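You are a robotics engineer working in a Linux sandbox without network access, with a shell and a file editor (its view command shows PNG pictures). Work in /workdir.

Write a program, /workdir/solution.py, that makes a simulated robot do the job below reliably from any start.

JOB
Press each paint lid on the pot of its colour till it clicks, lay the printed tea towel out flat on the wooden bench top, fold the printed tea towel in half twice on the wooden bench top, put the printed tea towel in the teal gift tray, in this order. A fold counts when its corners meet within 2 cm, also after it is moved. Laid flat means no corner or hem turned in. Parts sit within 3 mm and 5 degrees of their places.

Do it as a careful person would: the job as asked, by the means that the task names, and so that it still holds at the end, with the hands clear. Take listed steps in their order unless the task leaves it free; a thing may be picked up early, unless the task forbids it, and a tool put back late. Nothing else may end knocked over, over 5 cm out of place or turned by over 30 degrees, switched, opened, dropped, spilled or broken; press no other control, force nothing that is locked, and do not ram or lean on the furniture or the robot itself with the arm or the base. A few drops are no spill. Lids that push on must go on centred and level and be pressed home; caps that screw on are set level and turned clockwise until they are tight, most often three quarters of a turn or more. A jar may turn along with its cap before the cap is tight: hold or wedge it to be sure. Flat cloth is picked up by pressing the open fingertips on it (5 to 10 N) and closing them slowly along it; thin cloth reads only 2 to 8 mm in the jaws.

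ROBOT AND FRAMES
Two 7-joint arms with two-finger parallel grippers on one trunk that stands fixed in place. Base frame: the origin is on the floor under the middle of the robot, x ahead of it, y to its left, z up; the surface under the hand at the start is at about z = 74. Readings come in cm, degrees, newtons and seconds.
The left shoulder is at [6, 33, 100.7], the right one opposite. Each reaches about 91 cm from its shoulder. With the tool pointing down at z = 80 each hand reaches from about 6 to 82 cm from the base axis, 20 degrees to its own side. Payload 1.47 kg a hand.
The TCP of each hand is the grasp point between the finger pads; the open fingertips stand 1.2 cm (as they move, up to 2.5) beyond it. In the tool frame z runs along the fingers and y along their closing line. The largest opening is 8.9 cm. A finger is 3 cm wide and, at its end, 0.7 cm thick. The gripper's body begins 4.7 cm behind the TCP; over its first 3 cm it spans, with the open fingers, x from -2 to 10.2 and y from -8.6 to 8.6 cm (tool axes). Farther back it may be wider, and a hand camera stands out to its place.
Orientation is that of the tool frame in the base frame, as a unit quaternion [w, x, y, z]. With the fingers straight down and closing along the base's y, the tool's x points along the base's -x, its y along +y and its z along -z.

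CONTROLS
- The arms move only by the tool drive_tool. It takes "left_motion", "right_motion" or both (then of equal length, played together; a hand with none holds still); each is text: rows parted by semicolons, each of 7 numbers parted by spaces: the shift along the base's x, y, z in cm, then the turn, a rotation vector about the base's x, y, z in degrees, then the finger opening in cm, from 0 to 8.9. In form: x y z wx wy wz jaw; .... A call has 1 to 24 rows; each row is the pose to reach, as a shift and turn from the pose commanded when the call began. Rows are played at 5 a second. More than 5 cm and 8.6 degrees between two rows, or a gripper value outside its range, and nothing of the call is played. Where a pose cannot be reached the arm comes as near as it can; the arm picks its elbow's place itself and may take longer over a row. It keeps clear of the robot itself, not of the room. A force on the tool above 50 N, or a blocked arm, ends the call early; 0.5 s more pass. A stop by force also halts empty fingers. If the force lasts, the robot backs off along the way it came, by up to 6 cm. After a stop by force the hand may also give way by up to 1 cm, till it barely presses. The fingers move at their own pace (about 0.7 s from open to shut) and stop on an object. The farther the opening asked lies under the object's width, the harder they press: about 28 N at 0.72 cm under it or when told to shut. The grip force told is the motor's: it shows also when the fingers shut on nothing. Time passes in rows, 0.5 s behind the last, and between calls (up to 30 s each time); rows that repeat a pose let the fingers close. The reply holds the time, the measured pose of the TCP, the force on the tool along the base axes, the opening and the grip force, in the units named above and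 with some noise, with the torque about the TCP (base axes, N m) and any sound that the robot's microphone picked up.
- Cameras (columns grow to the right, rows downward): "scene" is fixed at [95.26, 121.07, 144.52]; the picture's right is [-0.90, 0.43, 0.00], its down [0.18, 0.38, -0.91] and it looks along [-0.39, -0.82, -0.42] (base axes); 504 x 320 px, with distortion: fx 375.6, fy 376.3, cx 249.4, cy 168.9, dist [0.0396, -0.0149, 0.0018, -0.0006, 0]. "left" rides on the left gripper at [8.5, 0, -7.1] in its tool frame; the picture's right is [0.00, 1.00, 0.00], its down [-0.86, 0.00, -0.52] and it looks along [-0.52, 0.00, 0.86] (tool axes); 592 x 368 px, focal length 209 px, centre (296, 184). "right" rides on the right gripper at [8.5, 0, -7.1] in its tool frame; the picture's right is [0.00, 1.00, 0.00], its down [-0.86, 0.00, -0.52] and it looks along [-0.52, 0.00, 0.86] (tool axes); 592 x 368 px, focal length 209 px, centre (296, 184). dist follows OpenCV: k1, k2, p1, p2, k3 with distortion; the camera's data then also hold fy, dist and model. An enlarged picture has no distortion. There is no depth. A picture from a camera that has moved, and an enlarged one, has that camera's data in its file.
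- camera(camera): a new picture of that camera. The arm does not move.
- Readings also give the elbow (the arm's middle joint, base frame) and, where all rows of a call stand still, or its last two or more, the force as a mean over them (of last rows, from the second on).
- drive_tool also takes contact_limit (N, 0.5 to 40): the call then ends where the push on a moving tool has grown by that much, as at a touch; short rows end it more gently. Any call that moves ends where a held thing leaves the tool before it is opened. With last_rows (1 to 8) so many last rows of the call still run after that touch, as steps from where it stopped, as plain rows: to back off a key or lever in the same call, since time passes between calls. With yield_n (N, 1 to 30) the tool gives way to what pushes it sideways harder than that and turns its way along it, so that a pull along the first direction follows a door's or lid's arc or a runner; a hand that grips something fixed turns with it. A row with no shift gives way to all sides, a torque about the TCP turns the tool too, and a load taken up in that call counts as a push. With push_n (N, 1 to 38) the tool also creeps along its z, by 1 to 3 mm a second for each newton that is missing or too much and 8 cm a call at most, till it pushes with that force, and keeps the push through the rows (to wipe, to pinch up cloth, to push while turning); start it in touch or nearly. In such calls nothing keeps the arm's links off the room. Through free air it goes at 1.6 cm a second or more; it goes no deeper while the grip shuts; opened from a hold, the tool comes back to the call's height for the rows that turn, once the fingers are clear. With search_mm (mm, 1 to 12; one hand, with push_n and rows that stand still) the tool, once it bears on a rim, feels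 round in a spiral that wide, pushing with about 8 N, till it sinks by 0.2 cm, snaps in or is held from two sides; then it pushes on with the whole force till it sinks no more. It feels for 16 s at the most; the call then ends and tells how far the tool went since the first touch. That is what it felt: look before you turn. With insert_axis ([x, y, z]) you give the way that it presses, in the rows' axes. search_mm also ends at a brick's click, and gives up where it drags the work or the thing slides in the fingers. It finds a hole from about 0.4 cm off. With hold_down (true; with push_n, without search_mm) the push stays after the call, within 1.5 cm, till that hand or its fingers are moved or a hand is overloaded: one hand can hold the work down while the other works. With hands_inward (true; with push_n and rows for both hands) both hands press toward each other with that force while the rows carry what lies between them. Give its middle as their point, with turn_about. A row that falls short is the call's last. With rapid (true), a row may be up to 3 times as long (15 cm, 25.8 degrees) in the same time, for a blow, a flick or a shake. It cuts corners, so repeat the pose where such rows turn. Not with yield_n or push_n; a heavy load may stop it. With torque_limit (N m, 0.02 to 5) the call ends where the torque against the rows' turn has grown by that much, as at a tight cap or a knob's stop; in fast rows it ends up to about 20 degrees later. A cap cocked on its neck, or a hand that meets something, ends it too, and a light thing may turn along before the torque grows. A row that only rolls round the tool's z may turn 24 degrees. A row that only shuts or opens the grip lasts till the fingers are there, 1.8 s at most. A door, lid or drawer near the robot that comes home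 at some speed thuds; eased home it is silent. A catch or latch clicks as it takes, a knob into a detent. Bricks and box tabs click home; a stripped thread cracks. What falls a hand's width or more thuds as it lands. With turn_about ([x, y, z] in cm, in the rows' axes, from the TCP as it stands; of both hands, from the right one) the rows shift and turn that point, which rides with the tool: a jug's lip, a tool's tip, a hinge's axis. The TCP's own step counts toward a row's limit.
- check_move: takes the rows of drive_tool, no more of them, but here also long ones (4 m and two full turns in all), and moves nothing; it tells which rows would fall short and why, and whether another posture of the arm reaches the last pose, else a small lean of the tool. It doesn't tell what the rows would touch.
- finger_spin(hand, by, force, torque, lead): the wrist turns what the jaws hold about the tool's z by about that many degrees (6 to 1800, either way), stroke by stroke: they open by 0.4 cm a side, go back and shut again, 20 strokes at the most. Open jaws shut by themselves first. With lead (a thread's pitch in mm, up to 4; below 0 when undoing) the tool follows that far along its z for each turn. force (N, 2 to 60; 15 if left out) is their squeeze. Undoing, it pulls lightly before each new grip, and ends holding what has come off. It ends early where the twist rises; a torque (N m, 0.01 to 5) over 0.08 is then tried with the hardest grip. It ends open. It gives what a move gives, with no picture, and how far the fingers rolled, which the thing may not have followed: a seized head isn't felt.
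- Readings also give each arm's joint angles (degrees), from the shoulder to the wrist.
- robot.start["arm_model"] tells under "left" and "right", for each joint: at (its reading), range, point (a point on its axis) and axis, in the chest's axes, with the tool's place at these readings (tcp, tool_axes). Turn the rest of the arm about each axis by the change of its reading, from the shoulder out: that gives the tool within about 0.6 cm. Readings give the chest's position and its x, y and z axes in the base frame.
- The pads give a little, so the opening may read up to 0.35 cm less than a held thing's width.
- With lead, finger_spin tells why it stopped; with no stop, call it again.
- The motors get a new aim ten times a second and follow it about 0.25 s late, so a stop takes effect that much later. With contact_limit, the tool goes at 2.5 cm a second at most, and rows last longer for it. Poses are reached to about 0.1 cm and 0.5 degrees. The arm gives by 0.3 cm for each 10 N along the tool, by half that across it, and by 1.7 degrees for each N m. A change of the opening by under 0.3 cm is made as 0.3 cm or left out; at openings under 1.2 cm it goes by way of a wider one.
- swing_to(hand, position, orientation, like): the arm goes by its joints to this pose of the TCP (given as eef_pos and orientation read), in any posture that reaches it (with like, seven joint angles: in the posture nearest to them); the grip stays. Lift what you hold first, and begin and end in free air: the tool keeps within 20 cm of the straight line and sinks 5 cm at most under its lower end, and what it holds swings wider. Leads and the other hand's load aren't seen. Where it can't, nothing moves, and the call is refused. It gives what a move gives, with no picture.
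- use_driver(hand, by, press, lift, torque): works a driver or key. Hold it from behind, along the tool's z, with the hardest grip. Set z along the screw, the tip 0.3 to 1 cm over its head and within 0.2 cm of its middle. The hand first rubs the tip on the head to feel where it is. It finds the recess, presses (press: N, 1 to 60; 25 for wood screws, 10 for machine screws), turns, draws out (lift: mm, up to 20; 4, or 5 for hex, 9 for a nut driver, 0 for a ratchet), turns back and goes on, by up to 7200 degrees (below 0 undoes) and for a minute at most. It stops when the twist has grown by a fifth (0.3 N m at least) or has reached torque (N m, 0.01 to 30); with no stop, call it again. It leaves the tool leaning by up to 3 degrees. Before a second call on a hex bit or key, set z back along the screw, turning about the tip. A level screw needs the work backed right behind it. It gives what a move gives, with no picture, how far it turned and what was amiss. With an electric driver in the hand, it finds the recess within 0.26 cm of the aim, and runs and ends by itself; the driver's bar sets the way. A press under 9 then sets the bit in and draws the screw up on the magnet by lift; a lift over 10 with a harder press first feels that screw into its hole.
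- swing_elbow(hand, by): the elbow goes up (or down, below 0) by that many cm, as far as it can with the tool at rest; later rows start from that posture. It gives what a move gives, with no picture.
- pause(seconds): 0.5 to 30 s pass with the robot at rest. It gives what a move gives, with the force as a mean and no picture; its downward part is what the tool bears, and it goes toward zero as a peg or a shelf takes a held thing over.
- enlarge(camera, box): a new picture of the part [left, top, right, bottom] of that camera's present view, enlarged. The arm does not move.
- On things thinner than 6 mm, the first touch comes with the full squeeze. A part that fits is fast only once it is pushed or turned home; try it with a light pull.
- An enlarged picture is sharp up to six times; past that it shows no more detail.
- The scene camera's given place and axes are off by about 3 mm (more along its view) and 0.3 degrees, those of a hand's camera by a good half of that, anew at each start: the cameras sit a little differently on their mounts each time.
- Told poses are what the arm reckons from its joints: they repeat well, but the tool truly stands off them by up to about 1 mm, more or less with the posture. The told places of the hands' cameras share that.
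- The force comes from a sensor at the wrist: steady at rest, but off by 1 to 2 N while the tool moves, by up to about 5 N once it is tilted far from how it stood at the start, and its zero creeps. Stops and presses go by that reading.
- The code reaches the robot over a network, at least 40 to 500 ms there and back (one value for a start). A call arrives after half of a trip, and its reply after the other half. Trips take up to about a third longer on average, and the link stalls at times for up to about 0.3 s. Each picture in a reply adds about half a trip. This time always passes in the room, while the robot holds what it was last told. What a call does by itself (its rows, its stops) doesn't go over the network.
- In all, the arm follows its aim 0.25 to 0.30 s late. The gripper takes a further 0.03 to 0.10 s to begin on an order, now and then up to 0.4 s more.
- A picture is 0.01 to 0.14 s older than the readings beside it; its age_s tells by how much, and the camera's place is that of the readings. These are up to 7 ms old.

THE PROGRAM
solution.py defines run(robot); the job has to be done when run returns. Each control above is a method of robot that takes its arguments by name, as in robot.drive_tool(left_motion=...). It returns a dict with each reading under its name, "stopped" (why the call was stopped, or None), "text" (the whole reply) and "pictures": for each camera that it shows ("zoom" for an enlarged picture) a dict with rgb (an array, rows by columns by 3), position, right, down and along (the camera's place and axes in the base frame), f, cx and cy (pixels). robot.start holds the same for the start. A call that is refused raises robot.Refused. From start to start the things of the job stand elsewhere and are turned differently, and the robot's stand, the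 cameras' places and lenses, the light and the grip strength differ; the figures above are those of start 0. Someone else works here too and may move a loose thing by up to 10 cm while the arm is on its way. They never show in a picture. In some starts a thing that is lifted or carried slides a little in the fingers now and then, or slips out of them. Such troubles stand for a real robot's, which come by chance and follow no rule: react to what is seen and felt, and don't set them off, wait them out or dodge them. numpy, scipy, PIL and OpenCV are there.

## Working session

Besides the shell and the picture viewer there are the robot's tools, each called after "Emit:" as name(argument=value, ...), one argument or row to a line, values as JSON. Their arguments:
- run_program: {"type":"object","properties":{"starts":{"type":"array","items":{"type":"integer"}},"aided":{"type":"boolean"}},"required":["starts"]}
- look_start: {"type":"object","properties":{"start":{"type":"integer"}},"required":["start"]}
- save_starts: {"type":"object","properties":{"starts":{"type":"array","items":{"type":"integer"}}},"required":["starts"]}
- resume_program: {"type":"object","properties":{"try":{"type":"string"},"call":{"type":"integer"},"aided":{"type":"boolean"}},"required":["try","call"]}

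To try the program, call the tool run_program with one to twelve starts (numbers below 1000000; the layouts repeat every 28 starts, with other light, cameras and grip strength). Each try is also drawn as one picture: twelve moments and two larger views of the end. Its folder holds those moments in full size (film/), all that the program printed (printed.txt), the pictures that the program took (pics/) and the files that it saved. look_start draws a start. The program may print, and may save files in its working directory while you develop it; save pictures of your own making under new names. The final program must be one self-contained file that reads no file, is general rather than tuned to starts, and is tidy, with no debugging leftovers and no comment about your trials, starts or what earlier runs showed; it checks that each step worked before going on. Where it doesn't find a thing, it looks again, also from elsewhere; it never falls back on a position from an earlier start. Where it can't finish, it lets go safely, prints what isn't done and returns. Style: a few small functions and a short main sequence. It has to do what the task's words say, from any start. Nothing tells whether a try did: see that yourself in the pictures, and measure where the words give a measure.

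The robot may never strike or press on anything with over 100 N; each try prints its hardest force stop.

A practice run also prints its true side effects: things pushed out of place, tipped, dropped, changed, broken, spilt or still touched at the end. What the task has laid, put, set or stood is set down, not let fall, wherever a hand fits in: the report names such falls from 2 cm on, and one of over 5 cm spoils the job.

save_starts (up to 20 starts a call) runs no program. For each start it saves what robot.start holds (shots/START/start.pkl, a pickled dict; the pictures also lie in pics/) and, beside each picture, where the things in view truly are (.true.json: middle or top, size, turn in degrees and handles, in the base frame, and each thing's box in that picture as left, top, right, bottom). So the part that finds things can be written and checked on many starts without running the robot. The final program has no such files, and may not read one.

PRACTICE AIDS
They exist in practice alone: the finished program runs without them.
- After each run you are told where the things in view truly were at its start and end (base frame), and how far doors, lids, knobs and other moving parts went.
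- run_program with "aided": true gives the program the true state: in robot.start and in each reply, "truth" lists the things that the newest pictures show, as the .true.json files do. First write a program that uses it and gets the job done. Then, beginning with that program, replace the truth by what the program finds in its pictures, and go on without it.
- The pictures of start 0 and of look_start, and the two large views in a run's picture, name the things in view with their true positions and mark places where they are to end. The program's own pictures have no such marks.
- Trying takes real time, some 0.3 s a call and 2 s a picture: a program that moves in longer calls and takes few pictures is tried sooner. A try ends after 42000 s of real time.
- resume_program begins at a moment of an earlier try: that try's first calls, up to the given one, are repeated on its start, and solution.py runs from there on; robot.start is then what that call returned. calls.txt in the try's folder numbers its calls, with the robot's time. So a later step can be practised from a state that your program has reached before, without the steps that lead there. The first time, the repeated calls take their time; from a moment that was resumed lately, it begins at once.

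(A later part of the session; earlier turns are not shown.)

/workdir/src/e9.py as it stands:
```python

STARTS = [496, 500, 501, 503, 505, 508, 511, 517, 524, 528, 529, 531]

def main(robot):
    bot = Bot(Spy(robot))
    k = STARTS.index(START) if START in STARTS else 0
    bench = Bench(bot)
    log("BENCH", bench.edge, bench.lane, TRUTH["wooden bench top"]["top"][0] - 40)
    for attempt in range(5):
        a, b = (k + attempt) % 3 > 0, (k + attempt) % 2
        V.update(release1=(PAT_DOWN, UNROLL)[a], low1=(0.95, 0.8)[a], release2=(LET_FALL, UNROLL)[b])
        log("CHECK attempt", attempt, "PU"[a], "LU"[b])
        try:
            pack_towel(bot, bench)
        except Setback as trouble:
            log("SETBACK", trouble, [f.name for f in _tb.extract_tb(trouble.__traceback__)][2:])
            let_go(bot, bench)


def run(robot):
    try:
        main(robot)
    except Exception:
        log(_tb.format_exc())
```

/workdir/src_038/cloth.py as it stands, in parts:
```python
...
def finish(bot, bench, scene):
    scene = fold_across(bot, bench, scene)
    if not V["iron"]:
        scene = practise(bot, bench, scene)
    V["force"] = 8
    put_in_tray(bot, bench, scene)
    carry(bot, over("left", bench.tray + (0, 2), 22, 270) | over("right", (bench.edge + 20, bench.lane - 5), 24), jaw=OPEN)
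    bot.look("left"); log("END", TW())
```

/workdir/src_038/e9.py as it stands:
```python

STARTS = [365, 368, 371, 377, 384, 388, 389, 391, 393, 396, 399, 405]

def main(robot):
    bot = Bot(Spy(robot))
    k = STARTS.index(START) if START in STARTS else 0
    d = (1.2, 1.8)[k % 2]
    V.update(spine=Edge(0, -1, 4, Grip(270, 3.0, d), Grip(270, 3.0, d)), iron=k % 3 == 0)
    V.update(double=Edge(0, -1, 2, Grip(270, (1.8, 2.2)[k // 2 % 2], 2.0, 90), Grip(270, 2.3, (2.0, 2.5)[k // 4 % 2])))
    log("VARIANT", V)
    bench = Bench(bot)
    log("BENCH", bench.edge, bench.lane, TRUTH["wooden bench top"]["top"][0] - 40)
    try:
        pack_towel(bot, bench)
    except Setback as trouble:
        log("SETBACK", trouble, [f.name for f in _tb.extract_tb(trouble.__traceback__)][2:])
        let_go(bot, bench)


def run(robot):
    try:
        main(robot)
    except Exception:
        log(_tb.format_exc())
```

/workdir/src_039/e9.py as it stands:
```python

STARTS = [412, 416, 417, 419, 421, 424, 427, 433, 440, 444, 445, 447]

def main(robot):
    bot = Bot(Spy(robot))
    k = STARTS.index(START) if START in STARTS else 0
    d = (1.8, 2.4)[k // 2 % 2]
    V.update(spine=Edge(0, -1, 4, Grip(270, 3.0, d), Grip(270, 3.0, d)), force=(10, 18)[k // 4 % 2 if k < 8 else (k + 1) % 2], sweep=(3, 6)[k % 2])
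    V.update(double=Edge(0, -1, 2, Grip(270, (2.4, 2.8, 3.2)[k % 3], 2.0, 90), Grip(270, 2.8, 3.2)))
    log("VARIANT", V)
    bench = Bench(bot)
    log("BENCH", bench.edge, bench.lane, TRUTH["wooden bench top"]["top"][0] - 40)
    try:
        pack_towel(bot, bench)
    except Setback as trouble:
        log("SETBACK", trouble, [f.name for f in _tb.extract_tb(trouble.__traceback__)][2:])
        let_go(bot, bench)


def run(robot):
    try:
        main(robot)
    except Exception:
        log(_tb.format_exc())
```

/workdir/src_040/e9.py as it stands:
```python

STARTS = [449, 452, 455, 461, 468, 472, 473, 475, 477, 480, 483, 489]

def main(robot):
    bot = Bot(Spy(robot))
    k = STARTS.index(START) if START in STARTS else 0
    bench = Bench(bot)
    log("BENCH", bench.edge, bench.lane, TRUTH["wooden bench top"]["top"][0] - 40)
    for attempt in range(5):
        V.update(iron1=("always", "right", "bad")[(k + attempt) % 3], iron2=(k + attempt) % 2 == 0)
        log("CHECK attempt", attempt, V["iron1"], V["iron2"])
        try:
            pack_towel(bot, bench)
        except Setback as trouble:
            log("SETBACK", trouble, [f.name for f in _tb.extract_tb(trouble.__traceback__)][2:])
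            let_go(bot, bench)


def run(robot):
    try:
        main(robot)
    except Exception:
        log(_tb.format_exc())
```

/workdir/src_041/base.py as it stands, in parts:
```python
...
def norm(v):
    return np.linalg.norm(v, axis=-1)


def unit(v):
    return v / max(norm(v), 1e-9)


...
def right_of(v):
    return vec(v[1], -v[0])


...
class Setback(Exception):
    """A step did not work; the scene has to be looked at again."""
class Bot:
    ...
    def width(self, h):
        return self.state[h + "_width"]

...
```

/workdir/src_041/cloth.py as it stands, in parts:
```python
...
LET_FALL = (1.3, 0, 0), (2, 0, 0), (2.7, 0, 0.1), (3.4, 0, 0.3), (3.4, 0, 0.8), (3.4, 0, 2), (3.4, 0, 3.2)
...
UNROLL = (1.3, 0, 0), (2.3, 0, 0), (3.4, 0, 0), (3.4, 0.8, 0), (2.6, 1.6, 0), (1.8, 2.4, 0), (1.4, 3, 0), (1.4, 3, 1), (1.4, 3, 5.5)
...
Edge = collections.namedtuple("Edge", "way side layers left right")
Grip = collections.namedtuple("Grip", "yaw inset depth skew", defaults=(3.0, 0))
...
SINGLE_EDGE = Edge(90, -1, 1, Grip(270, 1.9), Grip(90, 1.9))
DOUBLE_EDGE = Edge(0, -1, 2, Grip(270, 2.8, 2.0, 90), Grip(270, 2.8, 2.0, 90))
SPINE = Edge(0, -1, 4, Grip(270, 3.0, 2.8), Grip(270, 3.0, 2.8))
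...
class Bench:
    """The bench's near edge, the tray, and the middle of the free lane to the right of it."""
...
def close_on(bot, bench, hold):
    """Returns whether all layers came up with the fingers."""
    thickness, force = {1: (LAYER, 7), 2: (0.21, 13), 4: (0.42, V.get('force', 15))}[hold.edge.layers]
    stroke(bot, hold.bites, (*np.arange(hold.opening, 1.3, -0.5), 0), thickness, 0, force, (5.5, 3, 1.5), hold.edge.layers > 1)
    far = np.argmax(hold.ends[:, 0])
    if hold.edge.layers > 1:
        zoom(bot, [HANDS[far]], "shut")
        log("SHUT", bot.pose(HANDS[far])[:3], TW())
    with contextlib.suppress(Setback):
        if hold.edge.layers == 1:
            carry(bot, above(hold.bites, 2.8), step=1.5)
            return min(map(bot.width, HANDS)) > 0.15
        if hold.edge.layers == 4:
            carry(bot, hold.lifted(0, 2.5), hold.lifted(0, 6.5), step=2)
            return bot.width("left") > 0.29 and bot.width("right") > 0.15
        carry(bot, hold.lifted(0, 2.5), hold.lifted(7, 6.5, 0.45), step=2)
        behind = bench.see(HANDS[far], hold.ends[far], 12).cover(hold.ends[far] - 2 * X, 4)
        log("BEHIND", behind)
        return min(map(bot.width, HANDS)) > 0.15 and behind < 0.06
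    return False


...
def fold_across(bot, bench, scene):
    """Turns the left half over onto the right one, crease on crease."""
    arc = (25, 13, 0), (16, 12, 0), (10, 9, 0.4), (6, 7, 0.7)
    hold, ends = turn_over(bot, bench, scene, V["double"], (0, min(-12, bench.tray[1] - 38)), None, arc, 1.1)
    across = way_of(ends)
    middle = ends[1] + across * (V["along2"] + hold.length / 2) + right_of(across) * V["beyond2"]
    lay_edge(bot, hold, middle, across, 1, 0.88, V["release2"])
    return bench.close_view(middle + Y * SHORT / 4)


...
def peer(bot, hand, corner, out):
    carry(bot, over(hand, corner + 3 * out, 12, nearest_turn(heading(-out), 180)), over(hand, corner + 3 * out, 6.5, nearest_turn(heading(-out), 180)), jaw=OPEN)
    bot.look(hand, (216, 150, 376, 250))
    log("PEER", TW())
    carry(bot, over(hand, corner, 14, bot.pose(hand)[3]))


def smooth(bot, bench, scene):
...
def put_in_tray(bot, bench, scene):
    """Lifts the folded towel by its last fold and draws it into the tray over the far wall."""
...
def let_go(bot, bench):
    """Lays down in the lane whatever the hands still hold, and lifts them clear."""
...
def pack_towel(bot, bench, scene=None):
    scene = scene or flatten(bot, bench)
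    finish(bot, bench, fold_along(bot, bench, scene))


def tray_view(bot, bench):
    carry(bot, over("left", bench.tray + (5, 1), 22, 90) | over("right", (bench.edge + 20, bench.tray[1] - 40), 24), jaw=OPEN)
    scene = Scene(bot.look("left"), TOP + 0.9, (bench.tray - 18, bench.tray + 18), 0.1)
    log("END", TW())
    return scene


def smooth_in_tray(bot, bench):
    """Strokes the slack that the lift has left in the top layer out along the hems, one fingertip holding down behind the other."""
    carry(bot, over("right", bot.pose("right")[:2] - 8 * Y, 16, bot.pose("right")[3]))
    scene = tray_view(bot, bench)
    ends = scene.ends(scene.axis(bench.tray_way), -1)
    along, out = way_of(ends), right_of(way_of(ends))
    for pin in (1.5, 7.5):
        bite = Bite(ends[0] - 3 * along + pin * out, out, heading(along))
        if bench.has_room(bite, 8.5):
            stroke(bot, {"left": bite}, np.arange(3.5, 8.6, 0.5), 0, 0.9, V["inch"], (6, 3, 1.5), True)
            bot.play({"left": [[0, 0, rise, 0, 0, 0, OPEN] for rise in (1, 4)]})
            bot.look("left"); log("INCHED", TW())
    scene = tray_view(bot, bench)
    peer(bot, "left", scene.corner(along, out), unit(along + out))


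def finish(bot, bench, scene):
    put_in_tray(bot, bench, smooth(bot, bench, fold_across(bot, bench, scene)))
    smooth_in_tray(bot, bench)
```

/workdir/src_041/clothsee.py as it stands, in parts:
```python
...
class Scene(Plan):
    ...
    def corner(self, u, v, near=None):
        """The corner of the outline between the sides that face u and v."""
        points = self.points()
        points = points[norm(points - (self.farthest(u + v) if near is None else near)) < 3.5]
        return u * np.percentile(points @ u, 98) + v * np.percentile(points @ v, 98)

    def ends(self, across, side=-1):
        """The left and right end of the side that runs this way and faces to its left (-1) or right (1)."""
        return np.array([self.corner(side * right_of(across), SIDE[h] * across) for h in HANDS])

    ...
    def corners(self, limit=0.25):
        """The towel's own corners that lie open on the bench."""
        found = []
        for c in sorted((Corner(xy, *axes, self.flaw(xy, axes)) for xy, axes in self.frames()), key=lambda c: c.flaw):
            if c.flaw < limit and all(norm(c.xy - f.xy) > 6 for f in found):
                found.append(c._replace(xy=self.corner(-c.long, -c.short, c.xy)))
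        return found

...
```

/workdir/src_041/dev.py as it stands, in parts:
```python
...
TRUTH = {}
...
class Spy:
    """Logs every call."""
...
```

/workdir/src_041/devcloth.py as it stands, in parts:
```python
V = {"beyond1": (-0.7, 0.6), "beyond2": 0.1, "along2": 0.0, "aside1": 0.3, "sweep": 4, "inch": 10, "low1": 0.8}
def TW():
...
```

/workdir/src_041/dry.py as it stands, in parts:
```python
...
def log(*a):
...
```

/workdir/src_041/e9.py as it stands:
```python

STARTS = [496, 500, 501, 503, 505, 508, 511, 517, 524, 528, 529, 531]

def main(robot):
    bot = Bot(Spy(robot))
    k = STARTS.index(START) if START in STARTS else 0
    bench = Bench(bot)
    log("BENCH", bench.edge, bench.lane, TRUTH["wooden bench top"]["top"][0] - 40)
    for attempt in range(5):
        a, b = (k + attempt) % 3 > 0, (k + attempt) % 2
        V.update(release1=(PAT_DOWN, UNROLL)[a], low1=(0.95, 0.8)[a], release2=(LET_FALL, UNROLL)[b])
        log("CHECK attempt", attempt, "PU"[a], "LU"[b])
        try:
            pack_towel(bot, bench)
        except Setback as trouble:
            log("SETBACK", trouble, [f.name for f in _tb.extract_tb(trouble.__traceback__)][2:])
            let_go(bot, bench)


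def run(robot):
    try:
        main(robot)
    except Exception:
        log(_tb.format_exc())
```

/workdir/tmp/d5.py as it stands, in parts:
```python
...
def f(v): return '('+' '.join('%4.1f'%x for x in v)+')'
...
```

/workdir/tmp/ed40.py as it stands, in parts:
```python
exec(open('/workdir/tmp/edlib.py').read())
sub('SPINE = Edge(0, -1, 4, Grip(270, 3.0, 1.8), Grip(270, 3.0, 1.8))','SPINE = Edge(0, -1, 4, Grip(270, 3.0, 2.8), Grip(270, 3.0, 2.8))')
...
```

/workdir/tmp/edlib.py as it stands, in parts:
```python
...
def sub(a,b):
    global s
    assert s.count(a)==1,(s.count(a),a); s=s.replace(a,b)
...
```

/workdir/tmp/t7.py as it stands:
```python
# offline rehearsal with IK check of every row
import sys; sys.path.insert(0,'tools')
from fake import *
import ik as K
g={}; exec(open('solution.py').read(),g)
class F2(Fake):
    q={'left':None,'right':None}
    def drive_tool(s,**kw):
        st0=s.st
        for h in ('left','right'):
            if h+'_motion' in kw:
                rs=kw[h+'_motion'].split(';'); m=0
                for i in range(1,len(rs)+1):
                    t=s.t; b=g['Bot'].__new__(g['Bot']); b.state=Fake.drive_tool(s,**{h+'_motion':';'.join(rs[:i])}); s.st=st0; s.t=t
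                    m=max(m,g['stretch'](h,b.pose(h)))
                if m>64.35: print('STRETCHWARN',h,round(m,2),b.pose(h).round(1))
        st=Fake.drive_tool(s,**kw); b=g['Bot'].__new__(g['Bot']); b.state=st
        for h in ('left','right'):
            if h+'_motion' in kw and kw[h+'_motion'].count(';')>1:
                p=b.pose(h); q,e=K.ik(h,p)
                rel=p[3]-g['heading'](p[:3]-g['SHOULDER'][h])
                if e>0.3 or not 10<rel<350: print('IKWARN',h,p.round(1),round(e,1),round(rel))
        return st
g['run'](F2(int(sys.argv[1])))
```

View /workdir/tmp/a.png

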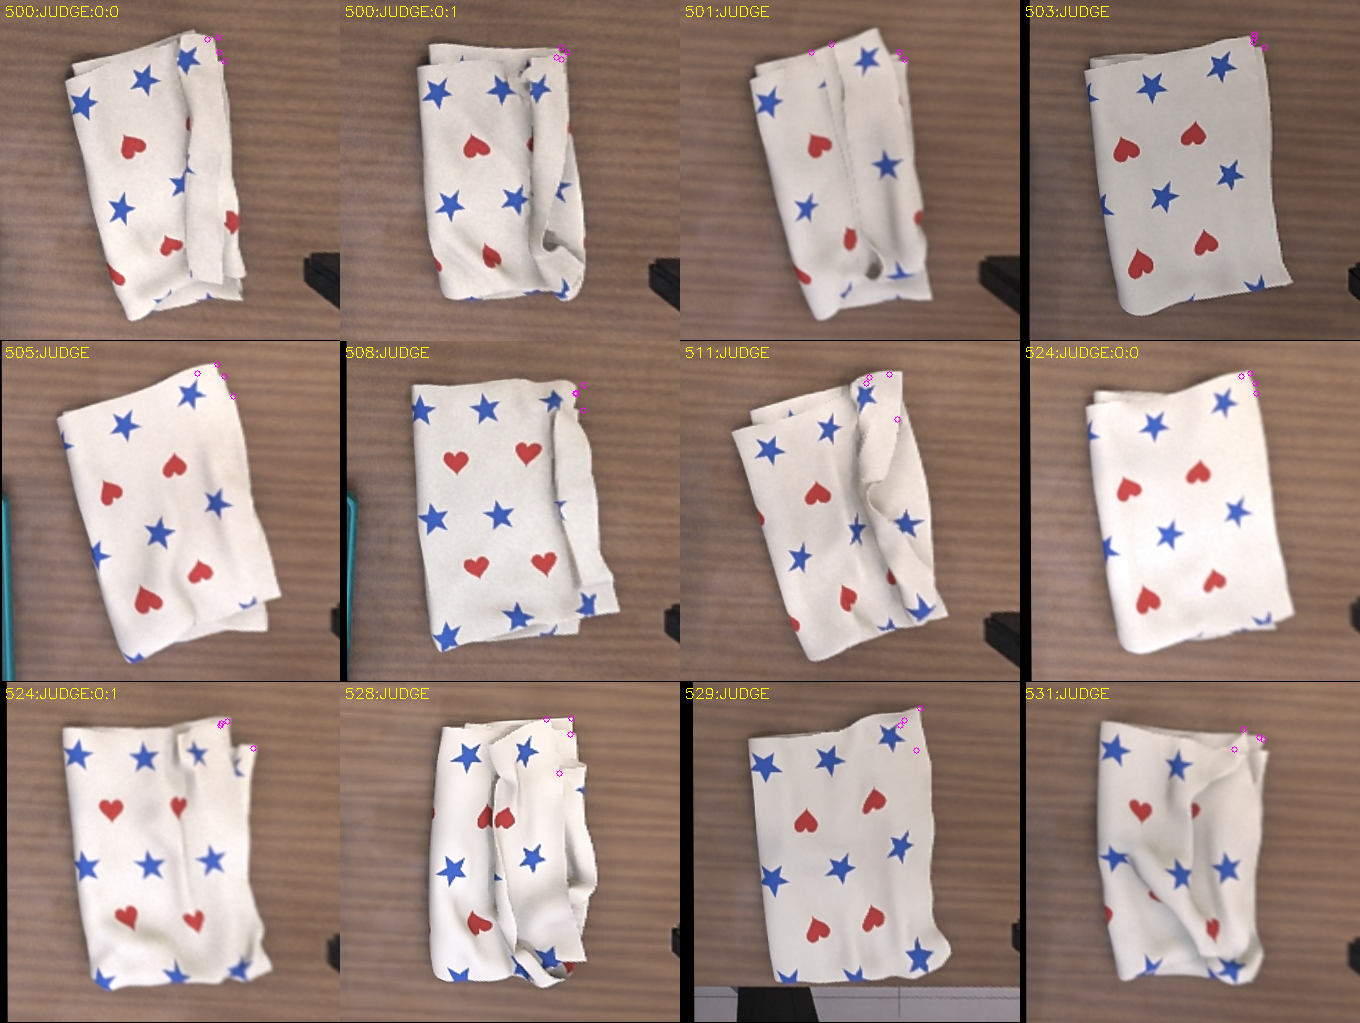

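```bash
cd /workdir; ls runs | sed 's/_start.*//' | sort | uniq -c | tail -15 | tr '\n' ' '; grep -n "DOUBLE_EDGE\|SPINE =" src_030/cloth.py src_034/cloth.py src_037/cloth.py src_037/e9.py src_040/cloth.py | cut -c1-220; python tools/f3.py 034 - "LOOSE,CORNERS" | grep -v "flat[0-9]* z.*F1 R(4" | cut -c1-130 | uniq | head -70
```

```text
      1 027       1 028      12 029      12 030       4 031       3 032       2 033      12 034       3 035       1 036      12 037      12 038      12 039      12 040      12 041 src_030/cloth.py:14:DOUBLE_EDGE = Edge(0, -1, 2, Grip(270, 0, 1.4, 45, True), Grip(270, 2.8, 3.2))
src_030/cloth.py:515:V.update(double=DOUBLE_EDGE, fourfold=FOURFOLD_EDGE)
src_034/cloth.py:14:DOUBLE_EDGE = Edge(0, -1, 2, Grip(270, INSET, 2.2), Grip(270, 2.8, 3.2))
src_034/cloth.py:501:V.update(double=DOUBLE_EDGE, fourfold=FOURFOLD_EDGE)
src_037/cloth.py:14:DOUBLE_EDGE = Edge(0, -1, 2, Grip(270, 2.8, 2.0, 90), Grip(270, 2.8, 3.2))
src_037/cloth.py:16:SPINE = Edge(0, -1, 4, Grip(270, 3.2, 1.5, 90), Grip(90, 3.2, 1.5, 90))
src_037/cloth.py:522:V.update(double=DOUBLE_EDGE, fourfold=FOURFOLD_EDGE)
src_040/cloth.py:15:DOUBLE_EDGE = Edge(0, -1, 2, Grip(270, 2.8, 2.0, 90), Grip(270, 2.8, 3.2))
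src_040/cloth.py:16:SPINE = Edge(0, -1, 4, Grip(270, 3.0, 2.8), Grip(270, 3.0, 2.8))
src_040/cloth.py:600:V.update(double=DOUBLE_EDGE, spine=SPINE)
== 281 [] 3809 s
    flat3 z( 1.6  0.1  0.1  1.6) T0.26/0.26 F1 R( 0.6  0.4) L( 1.7  0.5) z( 1.2  1.9  1.4  1.1)
    LOOSE  ( 0.1  0.3  0.4) ( 0.2  0.0  0.6) (-0.1  0.6  0.5) (-0.3 -0.9  1.0) xy 1.5 3d 1.6 F0.19/0.35 T0.26/0.35
    LOOSE  (14.7  3.5  0.6) (-4.1 -1.3  1.7) (-4.5 -1.7  0.8) (-6.0 -0.6  1.7) xy 21.1 3d 21.1 F0.35/0.29 F0.38/0.32 T0.45/0.77
== 284 [] 3930 s
    flat2 z( 1.6  0.1  0.3  1.6) T0.19/0.23 F1 R( 1.1  0.4) L( 1.1  0.0) z( 0.8  2.3  0.4  0.3)
    LOOSE  ( 1.1  0.3  0.7) ( 0.6  0.5  1.6) ( 0.0 -0.0  1.5) (-1.9 -0.7  1.5) xy 3.2 3d 3.3 F0.15/0.23 T0.34/0.3
    LOOSE  (-0.4  0.6  1.1) (-0.7 -0.5  2.1) ( 0.3 -0.2  2.5) ( 0.7  0.1  2.5) xy 1.5 3d 1.8 F0.34/0.34 F0.46/0.3 T0.49/0.42
== 287 [] 930 s
== 293 [] 4390 s
    flat2 z( 1.7  0.1  0.1  0.1) T0.25/0.25 F1 R( 0.4 -0.2) L( 1.6 -0.6) z( 1.2  2.0  1.8  0.1)
    LOOSE  ( 0.3  0.4  0.5) ( 0.6  0.4  0.9) (-0.7  1.3  0.4) (-0.4 -1.9  0.7) xy 3.2 3d 3.2 T0.25/0.83
    LOOSE  ( 0.3 -0.5  1.1) (-0.4  0.4  1.8) ( 0.2 -0.6  1.3) (-0.1  0.7  1.8) xy 1.3 3d 1.4 F0.43/0.29 T0.36/0.4
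== 300 [] 3650 s
    flat2 z( 1.5  1.1  0.6  1.6) T0.28/0.2 F1 R( 1.0  0.4) L( 0.2  1.0) z( 1.1  0.3  1.4  1.2)
    LOOSE  ( 0.2  0.9  0.4) (-1.1  1.0  0.3) ( 0.5 -0.6  0.5) ( 0.5 -1.2  0.7) xy 2.7 3d 2.7 T0.2/0.33
    LOOSE  (-2.7 -7.6  0.7) (-1.7 -7.6  1.3) ( 2.1  7.3  1.6) ( 2.1  7.9  1.4) xy 16.2 3d 16.2 F0.45/0.15 T0.45/0.28
== 304 [] 3075 s
    flat2 z( 1.5  0.1  0.5  1.6) T0.27/0.27 F1 R( 0.4  1.1) L(-0.2  0.5) z( 1.3  1.3  1.1  1.1)
    LOOSE  (-0.2  1.3  0.9) (-1.0  0.5  1.0) ( 0.8 -0.3  1.1) ( 0.4 -1.4  1.2) xy 2.8 3d 2.8 T0.23/0.31
    SETBACK stopped in row 5 (right hand): the held thing left the tool; the commanded pose is now the measured one ['finish', 'pu
== 305 [] 2893 s
    flat2 z( 1.6  0.1  0.7  1.6) T0.24/0.24 F1 R( 0.4  0.3) L( 0.3  0.2) z( 1.5  1.6  0.9  0.8)
    LOOSE  ( 0.7  0.8  0.9) ( 0.2  0.2  0.8) (-0.1  0.9  1.1) (-0.9 -2.0  3.0) xy 3.1 3d 3.8 T0.24/0.27
    LOOSE  (-0.7  0.4  0.8) ( 0.8  0.3  0.9) ( 0.7 -1.0  1.0) (-0.8  0.4  1.0) xy 2.1 3d 2.1 T1.05/0.41
== 307 [] 3426 s
    flat2 z( 0.8  1.1  1.2  0.1) T0.23/0.29 F1 R( 0.4  0.9) L( 0.4  0.7) z( 0.4  1.1  2.6  0.1)
    LOOSE  ( 0.4  1.2  0.4) ( 0.2  0.4  0.5) ( 0.5  0.2  0.6) (-1.0 -1.8  2.2) xy 3.2 3d 3.7 T0.4/0.92
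    LOOSE  (12.7  6.4  0.1) (-4.6 -2.8  0.4) (-5.3 -2.6  0.5) (-2.9 -0.9  1.9) xy 20.1 3d 20.1 T0.33/0.33
== 309 [] 4140 s
== 312 [] 3110 s
    flat2 z( 1.6  1.7  0.1  1.5) T0.27/0.2 F1 R( 0.5  0.4) L( 0.4  0.5) z( 0.4  0.5  1.7  0.4)
    LOOSE  ( 3.1  4.6  0.1) ( 2.7  4.2  0.3) ( 4.9  3.8  0.6) (-10.5 -12.7  3.1) xy 22.6 3d 22.7 F0.27/0.32 T0.24/0.41
    LOOSE  (-8.4 12.4  0.1) (-2.2 -10.4  0.1) (-4.8 -11.2  0.4) (15.6  9.1  0.1) xy 28.8 3d 28.8 T0.27/0.2
== 315 [] 3403 s
    flat2 z( 1.2  1.3  0.1  1.6) T0.24/0.2 F1 R( 1.1 -0.1) L( 0.4  0.7) z( 0.3  0.5  1.6  1.0)
    LOOSE  ( 0.2  1.2  0.3) (-1.0  1.1  0.9) (-0.1 -0.5  0.8) ( 0.8 -1.9  1.1) xy 3.5 3d 3.5 T0.24/0.2
    LOOSE  (-4.6 -4.4  1.1) (-3.6 -4.4  1.4) (-4.5 -4.1  1.0) (12.7 13.0  0.1) xy 24.5 3d 24.6 T0.41/0.41
== 321 [] 706 s
```

```bash
cd /workdir; cat src_037/e9.py | sed -n 1,22p | cut -c1-200; sed -n 1,16p src_030/e9.py | cut -c1-220; for r in 030 037; do python tools/f3.py $r - "LOOSE" | grep -v "SETBACK" | awk '/^==/{n=0; s=$2; next} {n++; if(n<=2) printf "%s%s", (n==1? "\n" s : ""), $0}' | sed 's/flat[0-9]* z([^)]*)//g; s/  */ /g' | cut -c1-220; done; grep -h TAG runs/037_start*/log.txt runs/030_start*/log.txt | tr '\n' ' '
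```

```text
STARTS = [328, 332, 333, 335, 337, 340, 343, 349, 356, 360, 361, 363]

def main(robot):
    bot = Bot(Spy(robot))
    k = STARTS.index(START) if START in STARTS else 0
    V.update(beyond2=0, along2=0.3, fourfold=(FOURFOLD_EDGE, SPINE)[k % 2])
    if k in (2, 5, 9):
        V.update(double=Edge(0, -1, 2, Grip(270, 5.0, 3.4), Grip(270, 2.0, 3.2)), beyond2=-0.3, along2=0.8)
    log("VARIANT", V)
    bench = Bench(bot)
    log("BENCH", bench.edge, bench.lane, TRUTH["wooden bench top"]["top"][0] - 40)
    for _ in range(5):
        try:
            scene = flatten(bot, bench)
            break
        except Setback as trouble:
            log("SETBACK", trouble, [f.name for f in _tb.extract_tb(trouble.__traceback__)][2:])
            let_go(bot, bench)
    try:
        pack_towel(bot, bench, scene)
    except Setback as trouble:

STARTS = [225, 228, 231, 237, 244, 248, 249, 251, 272, 279, 256, 276]

def main(robot):
    bot = Bot(Spy(robot))
    k = STARTS.index(START) if START in STARTS else 0
    corner = [Grip(270, 1.5, 3.2), Grip(270, 0, 3.0, 45), Grip(270, 0, 1.4, 45, True), Grip(270, -0.9, 2.2, 70, True)][k % 4]
    if k % 4 == 3:
        corner = Grip(270, -1.9, 3.4, 70, True)
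    V.update(double=DOUBLE_EDGE._replace(left=corner), short2=[0.1, -0.2, -0.6, -0.3][k % 4])
    if k % 4 < 2:
        V.update(fourfold=FOURFOLD_EDGE._replace(right=corner._replace(yaw=90)))
    log("VARIANT", V)
    bench = Bench(bot)
    log("BENCH", bench.edge, bench.lane, TRUTH["wooden bench top"]["top"][0] - 40)
    paints = PaintSet(bot)

225 T0.24/0.24 F1 R( 0.8 1.0) L( 0.0 0.0) z( 0.5 0.6 1.1 0.9) LOOSE ( 0.8 0.6 0.1) ( 0.2 0.2 0.3) (-0.4 0.6 1.3) (-0.6 -1.5 1.1) xy 2.5 3d 2.7 T0.2/0.32
228 T0.2/0.28 F1 R( 0.4 -0.1) L(-0.1 0.0) z( 1.0 1.7 1.1 0.6) LOOSE ( 1.1 -0.2 0.8) ( 0.7 -0.0 1.5) (-0.2 0.5 1.5) (-1.6 -0.3 0.9) xy 2.7 3d 2.7 T0.24/0.28
231 T0.24/0.96 F1 R(-0.2 0.1) L(-0.4 -0.6) z( 0.3 0.6 0.4 0.2)
237 T0.28/0.28 F1 R( 0.5 -0.4) L( 0.0 0.4) z( 0.8 1.8 1.5 0.4)
244 T0.24/0.29 F1 R( 1.4 0.3) L(-0.2 0.2) z( 0.3 2.0 1.4 1.0) LOOSE ( 0.4 0.5 0.1) ( 0.1 0.4 1.2) ( 0.4 0.2 1.6) (-1.0 -1.2 1.1) xy 2.2 3d 2.4 T0.24/0.29
248 T0.25/0.25 F1 R( 0.5 0.3) L( 0.1 -0.1) z( 1.1 1.2 1.5 1.4) LOOSE ( 1.2 -0.3 0.7) ( 1.1 -0.3 0.8) (-0.7 0.8 2.3) (-1.7 -0.3 2.2) xy 2.9 3d 3.3 T0.25/0.25
249 T0.25/0.25 F1 R( 0.8 -0.0) L(-0.2 0.1) z( 1.1 1.5 0.9 0.6) LOOSE ( 0.3 0.6 0.5) (-0.0 0.3 1.0) ( 0.7 0.2 1.2) (-0.9 -1.1 1.0) xy 2.1 3d 2.1 T0.25/0.67
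251 T0.24/0.16 F1 R( 0.7 1.6) L(-0.1 0.0) z( 0.4 0.6 1.5 1.0)
256 T0.25/0.29 F1 R( 1.7 -0.6) L( 4.0 0.1) z( 0.1 1.9 0.6 1.6) LOOSE ( 2.4 0.2 0.1) ( 2.1 -0.1 1.6) (-3.7 0.8 3.1) (-0.9 -0.9 1.8) xy 6.1 3d 6.8 F0.11/0.4 T0.32/0.22
272 T0.28/0.28 F1 R( 0.0 -0.0) L(-0.5 0.3) z( 1.1 2.1 0.7 0.6) LOOSE ( 0.5 -0.0 0.4) ( 0.7 0.5 1.6) (-0.2 0.4 2.0) (-1.1 -0.8 1.2) xy 2.2 3d 2.3 T0.24/0.63
276 T0.19/0.19 F1 R( 1.1 0.8) L(-0.2 -0.1) z( 0.1 1.9 1.1 0.9) LOOSE (-0.1 -0.2 0.1) (-0.2 -0.4 1.0) ( 0.7 0.6 1.9) (-0.4 -0.1 1.2) xy 1.3 3d 2.1 T0.27/0.27
279 T0.24/0.19 F1 R(-0.4 -0.2) L(-0.6 -0.3) z( 0.6 0.7 2.2 0.9) LOOSE ( 0.2 0.1 0.2) ( 0.6 0.3 0.3) ( 0.8 0.3 1.8) (-1.7 -0.9 1.2) xy 2.8 3d 2.8 T0.24/0.29

328 T0.25/0.25 F1 R( 0.9 -0.2) L( 0.1 0.3) z( 1.4 1.7 1.2 1.1)
332 T0.24/0.21 F1 R(-0.3 -0.1) L( 0.4 -0.4) z( 0.3 0.4 0.7 0.9) LOOSE ( 0.3 -0.4 0.2) ( 0.6 -0.3 0.4) ( 0.3 0.4 1.2) (-1.2 0.1 1.0) xy 1.8 3d 1.9 T0.28/0.35
335 T0.27/0.24 F1 R( 0.7 0.1) L( 0.1 0.2) z( 0.9 1.4 1.1 1.0) LOOSE ( 0.9 -0.2 0.5) ( 0.3 -0.3 1.0) ( 0.4 -0.5 1.3) (-1.5 1.0 1.3) xy 2.7 3d 2.8 T0.24/0.31
337 T0.28/0.2 F1 R( 1.0 0.2) L( 0.5 0.7) z( 0.1 0.6 1.4 1.2)
340 T0.2/0.2 F1 R( 0.6 -0.2) L( 0.4 0.5) z( 0.8 0.7 0.5 0.6)
343 T0.25/0.25 F1 R( 1.5 -0.3) L( 0.7 -0.2) z( 0.1 2.5 1.6 1.2) LOOSE ( 0.4 -0.5 0.1) ( 0.1 -0.5 0.7) ( 0.7 -0.0 0.8) (-1.3 1.0 0.6) xy 2.3 3d 2.3 T0.25/0.36
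349 T0.2/0.23 F1 R( 2.3 0.6) L( 1.0 0.0) z( 0.4 1.9 0.5 0.9)
356 T0.24/0.24 F1 R( 1.0 -0.4) L( 0.3 0.2) z( 1.2 1.7 1.0 1.0) LOOSE ( 0.8 -0.7 0.6) ( 0.3 -0.3 0.6) ( 0.1 0.6 0.6) (-1.0 0.5 0.6) xy 2.2 3d 2.2 T0.32/0.35
360 T0.25/0.25 F1 R( 1.1 0.6) L( 1.3 -0.3) z( 0.1 1.7 1.0 0.6) LOOSE (-0.1 0.8 0.1) ( 0.0 0.5 0.8) ( 0.2 0.3 2.1) (-0.3 -1.8 2.4) xy 2.6 3d 3.5 T0.51/0.29
363 T0.23/0.23 F1 R( 0.5 -0.4) L( 0.7 0.5) z( 1.5 1.8 1.7 1.2) LOOSE ( 1.0 -0.7 0.7) ( 0.7 -0.4 0.8) (-0.6 0.5 0.1) (-1.0 0.4 2.1) xy 2.2 3d 2.6 T0.27/0.27
```

```bash
cd /workdir; grep -n -A9 "^def fold_across" src_034/cloth.py src_040/cloth.py | cut -c1-200; grep -n "^V = " src_034/devcloth.py src_040/devcloth.py; grep -n "V.update" src_034/e9.py src_040/e9.py | cut -c1-200; grep -n -A12 "^def fold_across" src_030/cloth.py | cut -c1-200; cat tools/mk.sh; grep -n "def \|V\[" src/dry.py | head -30
```

```text
src_034/cloth.py:464:def fold_across(bot, bench, scene):
src_034/cloth.py-465-    """Turns the left half over onto the right one."""
src_034/cloth.py-466-    arc = (25, 13, 0), (16, 12, 0), (10, 9, 0.4), (6, 7, 0.7)
src_034/cloth.py-467-    hold, ends = turn_over(bot, bench, scene, V["double"], (0, min(-12, bench.tray[1] - 35)), None, arc, 1.1)
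src_034/cloth.py-468-    across = way_of(ends)
src_034/cloth.py-469-    middle = ends[0] + across * (V["along2"] - hold.length / 2) + right_of(across) * V["beyond2"]
src_034/cloth.py-470-    lay_edge(bot, hold, middle, across, 1, 0.88, LET_FALL)
src_034/cloth.py-471-    return bench.close_view(middle + Y * SHORT / 4)
src_034/cloth.py-472-
src_034/cloth.py-473-
--
src_040/cloth.py:526:def fold_across(bot, bench, scene):
src_040/cloth.py-527-    """Turns the left half over onto the right one."""
src_040/cloth.py-528-    arc = (25, 13, 0), (16, 12, 0), (10, 9, 0.4), (6, 7, 0.7)
src_040/cloth.py-529-    hold, ends = turn_over(bot, bench, scene, V["double"], (0, min(-12, bench.tray[1] - 38)), None, arc, 1.1)
src_040/cloth.py-530-    across = way_of(ends)
src_040/cloth.py-531-    middle = ends[0] + across * (V["along2"] - hold.length / 2) + right_of(across) * V["beyond2"]
src_040/cloth.py-532-    lay_edge(bot, hold, middle, across, 1, 0.88, LET_FALL)
src_040/cloth.py-533-    return bench.close_view(middle + Y * SHORT / 4)
src_040/cloth.py-534-
src_040/cloth.py-535-
src_034/devcloth.py:3:V = {"beyond1": (-0.35, 0.35), "beyond2": -0.3, "along2": 1.0, "side": -1}
src_040/devcloth.py:3:V = {"beyond1": (-0.7, 0.5), "beyond2": 0.1, "along2": 0.4, "aside1": 0.3, "sweep": 4}
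src_034/e9.py:7:    V.update(double=DOUBLE_EDGE._replace(left=Grip(270, INSET, (1.9, 2.6)[k % 2])),
src_040/e9.py:10:        V.update(iron1=("always", "right", "bad")[(k + attempt) % 3], iron2=(k + attempt) % 2 == 0)
478:def fold_across(bot, bench, scene):
479-    """Turns the left half over onto the right one."""
480-    arc = (25, 13, 0), (16, 12, 0), (10, 9, 0.4), (6, 7, 0.7)
481-    hold, ends = turn_over(bot, bench, scene, V["double"], max(15, 35 - bench.tray[1]), arc, 1.1)
482-    across = way_of(ends)
483-    middle = ends[0] - across * hold.length / 2 + right_of(across) * V["short2"]
484-    lay_edge(bot, hold, middle, across, 1, 0.88, LET_FALL)
485-    return bench.close_view(middle + Y * SHORT / 4)
486-
487-
488-def put_in_tray(bot, bench, scene):
489-    """Lifts the folded towel by its open side, so that the corners are held together, and lays it in with its fold first."""
490-    hold, across = take_edge(bot, bench, scene, V["fourfold"]), bench.tray_way
#!/bin/sh
cd /workdir/src && cat base.py geom.py dev.py lidsee.py lids.py clothsee.py devcloth.py cloth.py $1.py > ../solution.py
12:def fake_look(self, cam, box=None):
22:def paint(self, pic, z, low, high, cell):
40:def log(*a):
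77:def run(robot):
```

```bash
cd /workdir
cat > tmp/ed42.py <<'E'
exec(open('/workdir/tmp/edlib.py').read())
sub("DOUBLE_EDGE = Edge(0, -1, 2, Grip(270, 2.8, 2.0, 90), Grip(270, 2.8, 2.0, 90))","DOUBLE_EDGE = Edge(0, -1, 2, Grip(270, 1.9, 3.2), Grip(270, 2.8, 3.2))")
sub('''    """Turns the left half over onto the right one, crease on crease."""''','''    """Turns the left half over onto the right one, corners on corners."""''')
sub('''middle = ends[1] + across * (V["along2"] + hold.length / 2) + right_of(across) * V["beyond2"]''','''middle = ends[0] + across * (V["along2"] - hold.length / 2) + right_of(across) * V["beyond2"]''')
sub('''return bot.width("left") > 0.29 and bot.width("right") > 0.15''','''return 0.29 < bot.width("left") < 0.85 and bot.width("right") > 0.15''')
sub('''put_in_tray(bot, bench, smooth(bot, bench, fold_across(bot, bench, scene)))''','''scene = fold_across(bot, bench, scene)
    log("JUDGE", TW())
    GROSS2()
    put_in_tray(bot, bench, scene)''')
sub('''    scene = tray_view(bot, bench)
    peer(bot, "left", scene.corner(along, out), unit(along + out))
''','''    scene = tray_view(bot, bench)
''')
sub('log("END", TW())','log("INTRAY", TW())')
open(p,'w').write(s)
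E
python tmp/ed42.py
cat >> src/devcloth.py <<'E'


def GROSS2():
    c = np.array(TRUTH.get("printed tea towel", {}).get("own_corners", np.zeros((4, 3))))[:, :2]
    if norm(c[:, None] - c).max() > 4.5:
        raise Setback("gross fold 2")
E
sed -i 's/^V = .*/V = {"beyond1": (-0.7, 1.0), "beyond2": 0.3, "along2": 1.2, "aside1": 0.3, "sweep": 4, "inch": 10, "low1": 0.8}/' src/devcloth.py
cat > src/e9.py <<'E'

STARTS = [533, 536, 539, 545, 552, 556, 557, 559, 561, 564, 567, 573]

def main(robot):
    bot = Bot(Spy(robot))
    k = STARTS.index(START) if START in STARTS else 0
    bench = Bench(bot)
    log("BENCH", bench.edge, bench.lane, TRUTH["wooden bench top"]["top"][0] - 40)
    for attempt in range(5):
        a, b, c = (k + attempt) % 2, (k // 2 + attempt) % 2, (k // 4 + k // 2 + k) % 2
        V.update(release1=UNROLL, release2=(LET_FALL, UNROLL)[b], double=DOUBLE_EDGE._replace(left=Grip(270, (1.9, 4.5)[a], 3.2)),
                 spine=Edge(0, -1, 4, Grip(270, 3.0, (2.8, 3.4)[c]), Grip(270, 3.0, (2.8, 3.4)[c])))
        log("CHECK attempt", attempt, ("i1.9", "i4.5")[a], "LU"[b], ("s2.8", "s3.4")[c])
        try:
            pack_towel(bot, bench)
        except Setback as trouble:
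            log("SETBACK", trouble, [f.name for f in _tb.extract_tb(trouble.__traceback__)][2:])
            let_go(bot, bench)


def run(robot):
    try:
        main(robot)
    except Exception:
        log(_tb.format_exc())
E
sed -n 75,94p src/dry.py; tools/mk.sh dry; for k in 0 1 2; do python tmp/t7.py $k | grep -E "WARN|DONE|Error|Setback|File" | head -5; done
```

```text
def run(robot):
    try:
        bot = Bot(Spy(robot))
        W.update(xn=TRUTH["wooden bench top"]["top"][0] - 40, tray=vec(*TRUTH["towel tray"]["top"][:2]), n=0)
        W["towel"] = vec(*TRUTH["printed tea towel"]["centre"][:2]) - (10, 7), X, Y, 20, 14
        W["bench"] = bench = Bench(bot)
        log("BENCH", bench.edge, bench.lane, bench.tray, bench.tray_way)
        bot.go("right", pose((38, -46), 114, 340), pose((58, bench.lane - 36), 85, 180))
        pack_towel(bot, bench)
        log("DONE")
    except Exception:
        log(_tb.format_exc())

wood_colour = lambda pic: (np.log(145 / 93), np.log(93))
Scene.lies_flat = lambda self: self.area() > 1600

white_balance = lambda pic: np.ones(3)
V.update(release1=UNROLL, release2=UNROLL); GROSS = lambda: 0
  File "<string>", line 1484, in run
  File "<string>", line 1369, in pack_towel
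  File "<string>", line 1397, in finish
  File "<string>", line 766, in GROSS2
Setback: gross fold 2
  File "<string>", line 1484, in run
  File "<string>", line 1369, in pack_towel
  File "<string>", line 1397, in finish
  File "<string>", line 766, in GROSS2
Setback: gross fold 2
  File "<string>", line 1484, in run
  File "<string>", line 1369, in pack_towel
  File "<string>", line 1397, in finish
  File "<string>", line 766, in GROSS2
Setback: gross fold 2
```

```bash
cd /workdir; sed -i 's/GROSS = lambda: 0/GROSS = GROSS2 = lambda: 0/' src/dry.py; tools/mk.sh dry; for k in 0 1 2; do python tmp/t7.py $k | grep -E "WARN|DONE|Error|Setback|File" | head -5; done; tools/mk.sh e9; cp -r src src_042; python -c "import ast;ast.parse(open('solution.py').read())"
```

```text
DONE
DONE
DONE
```

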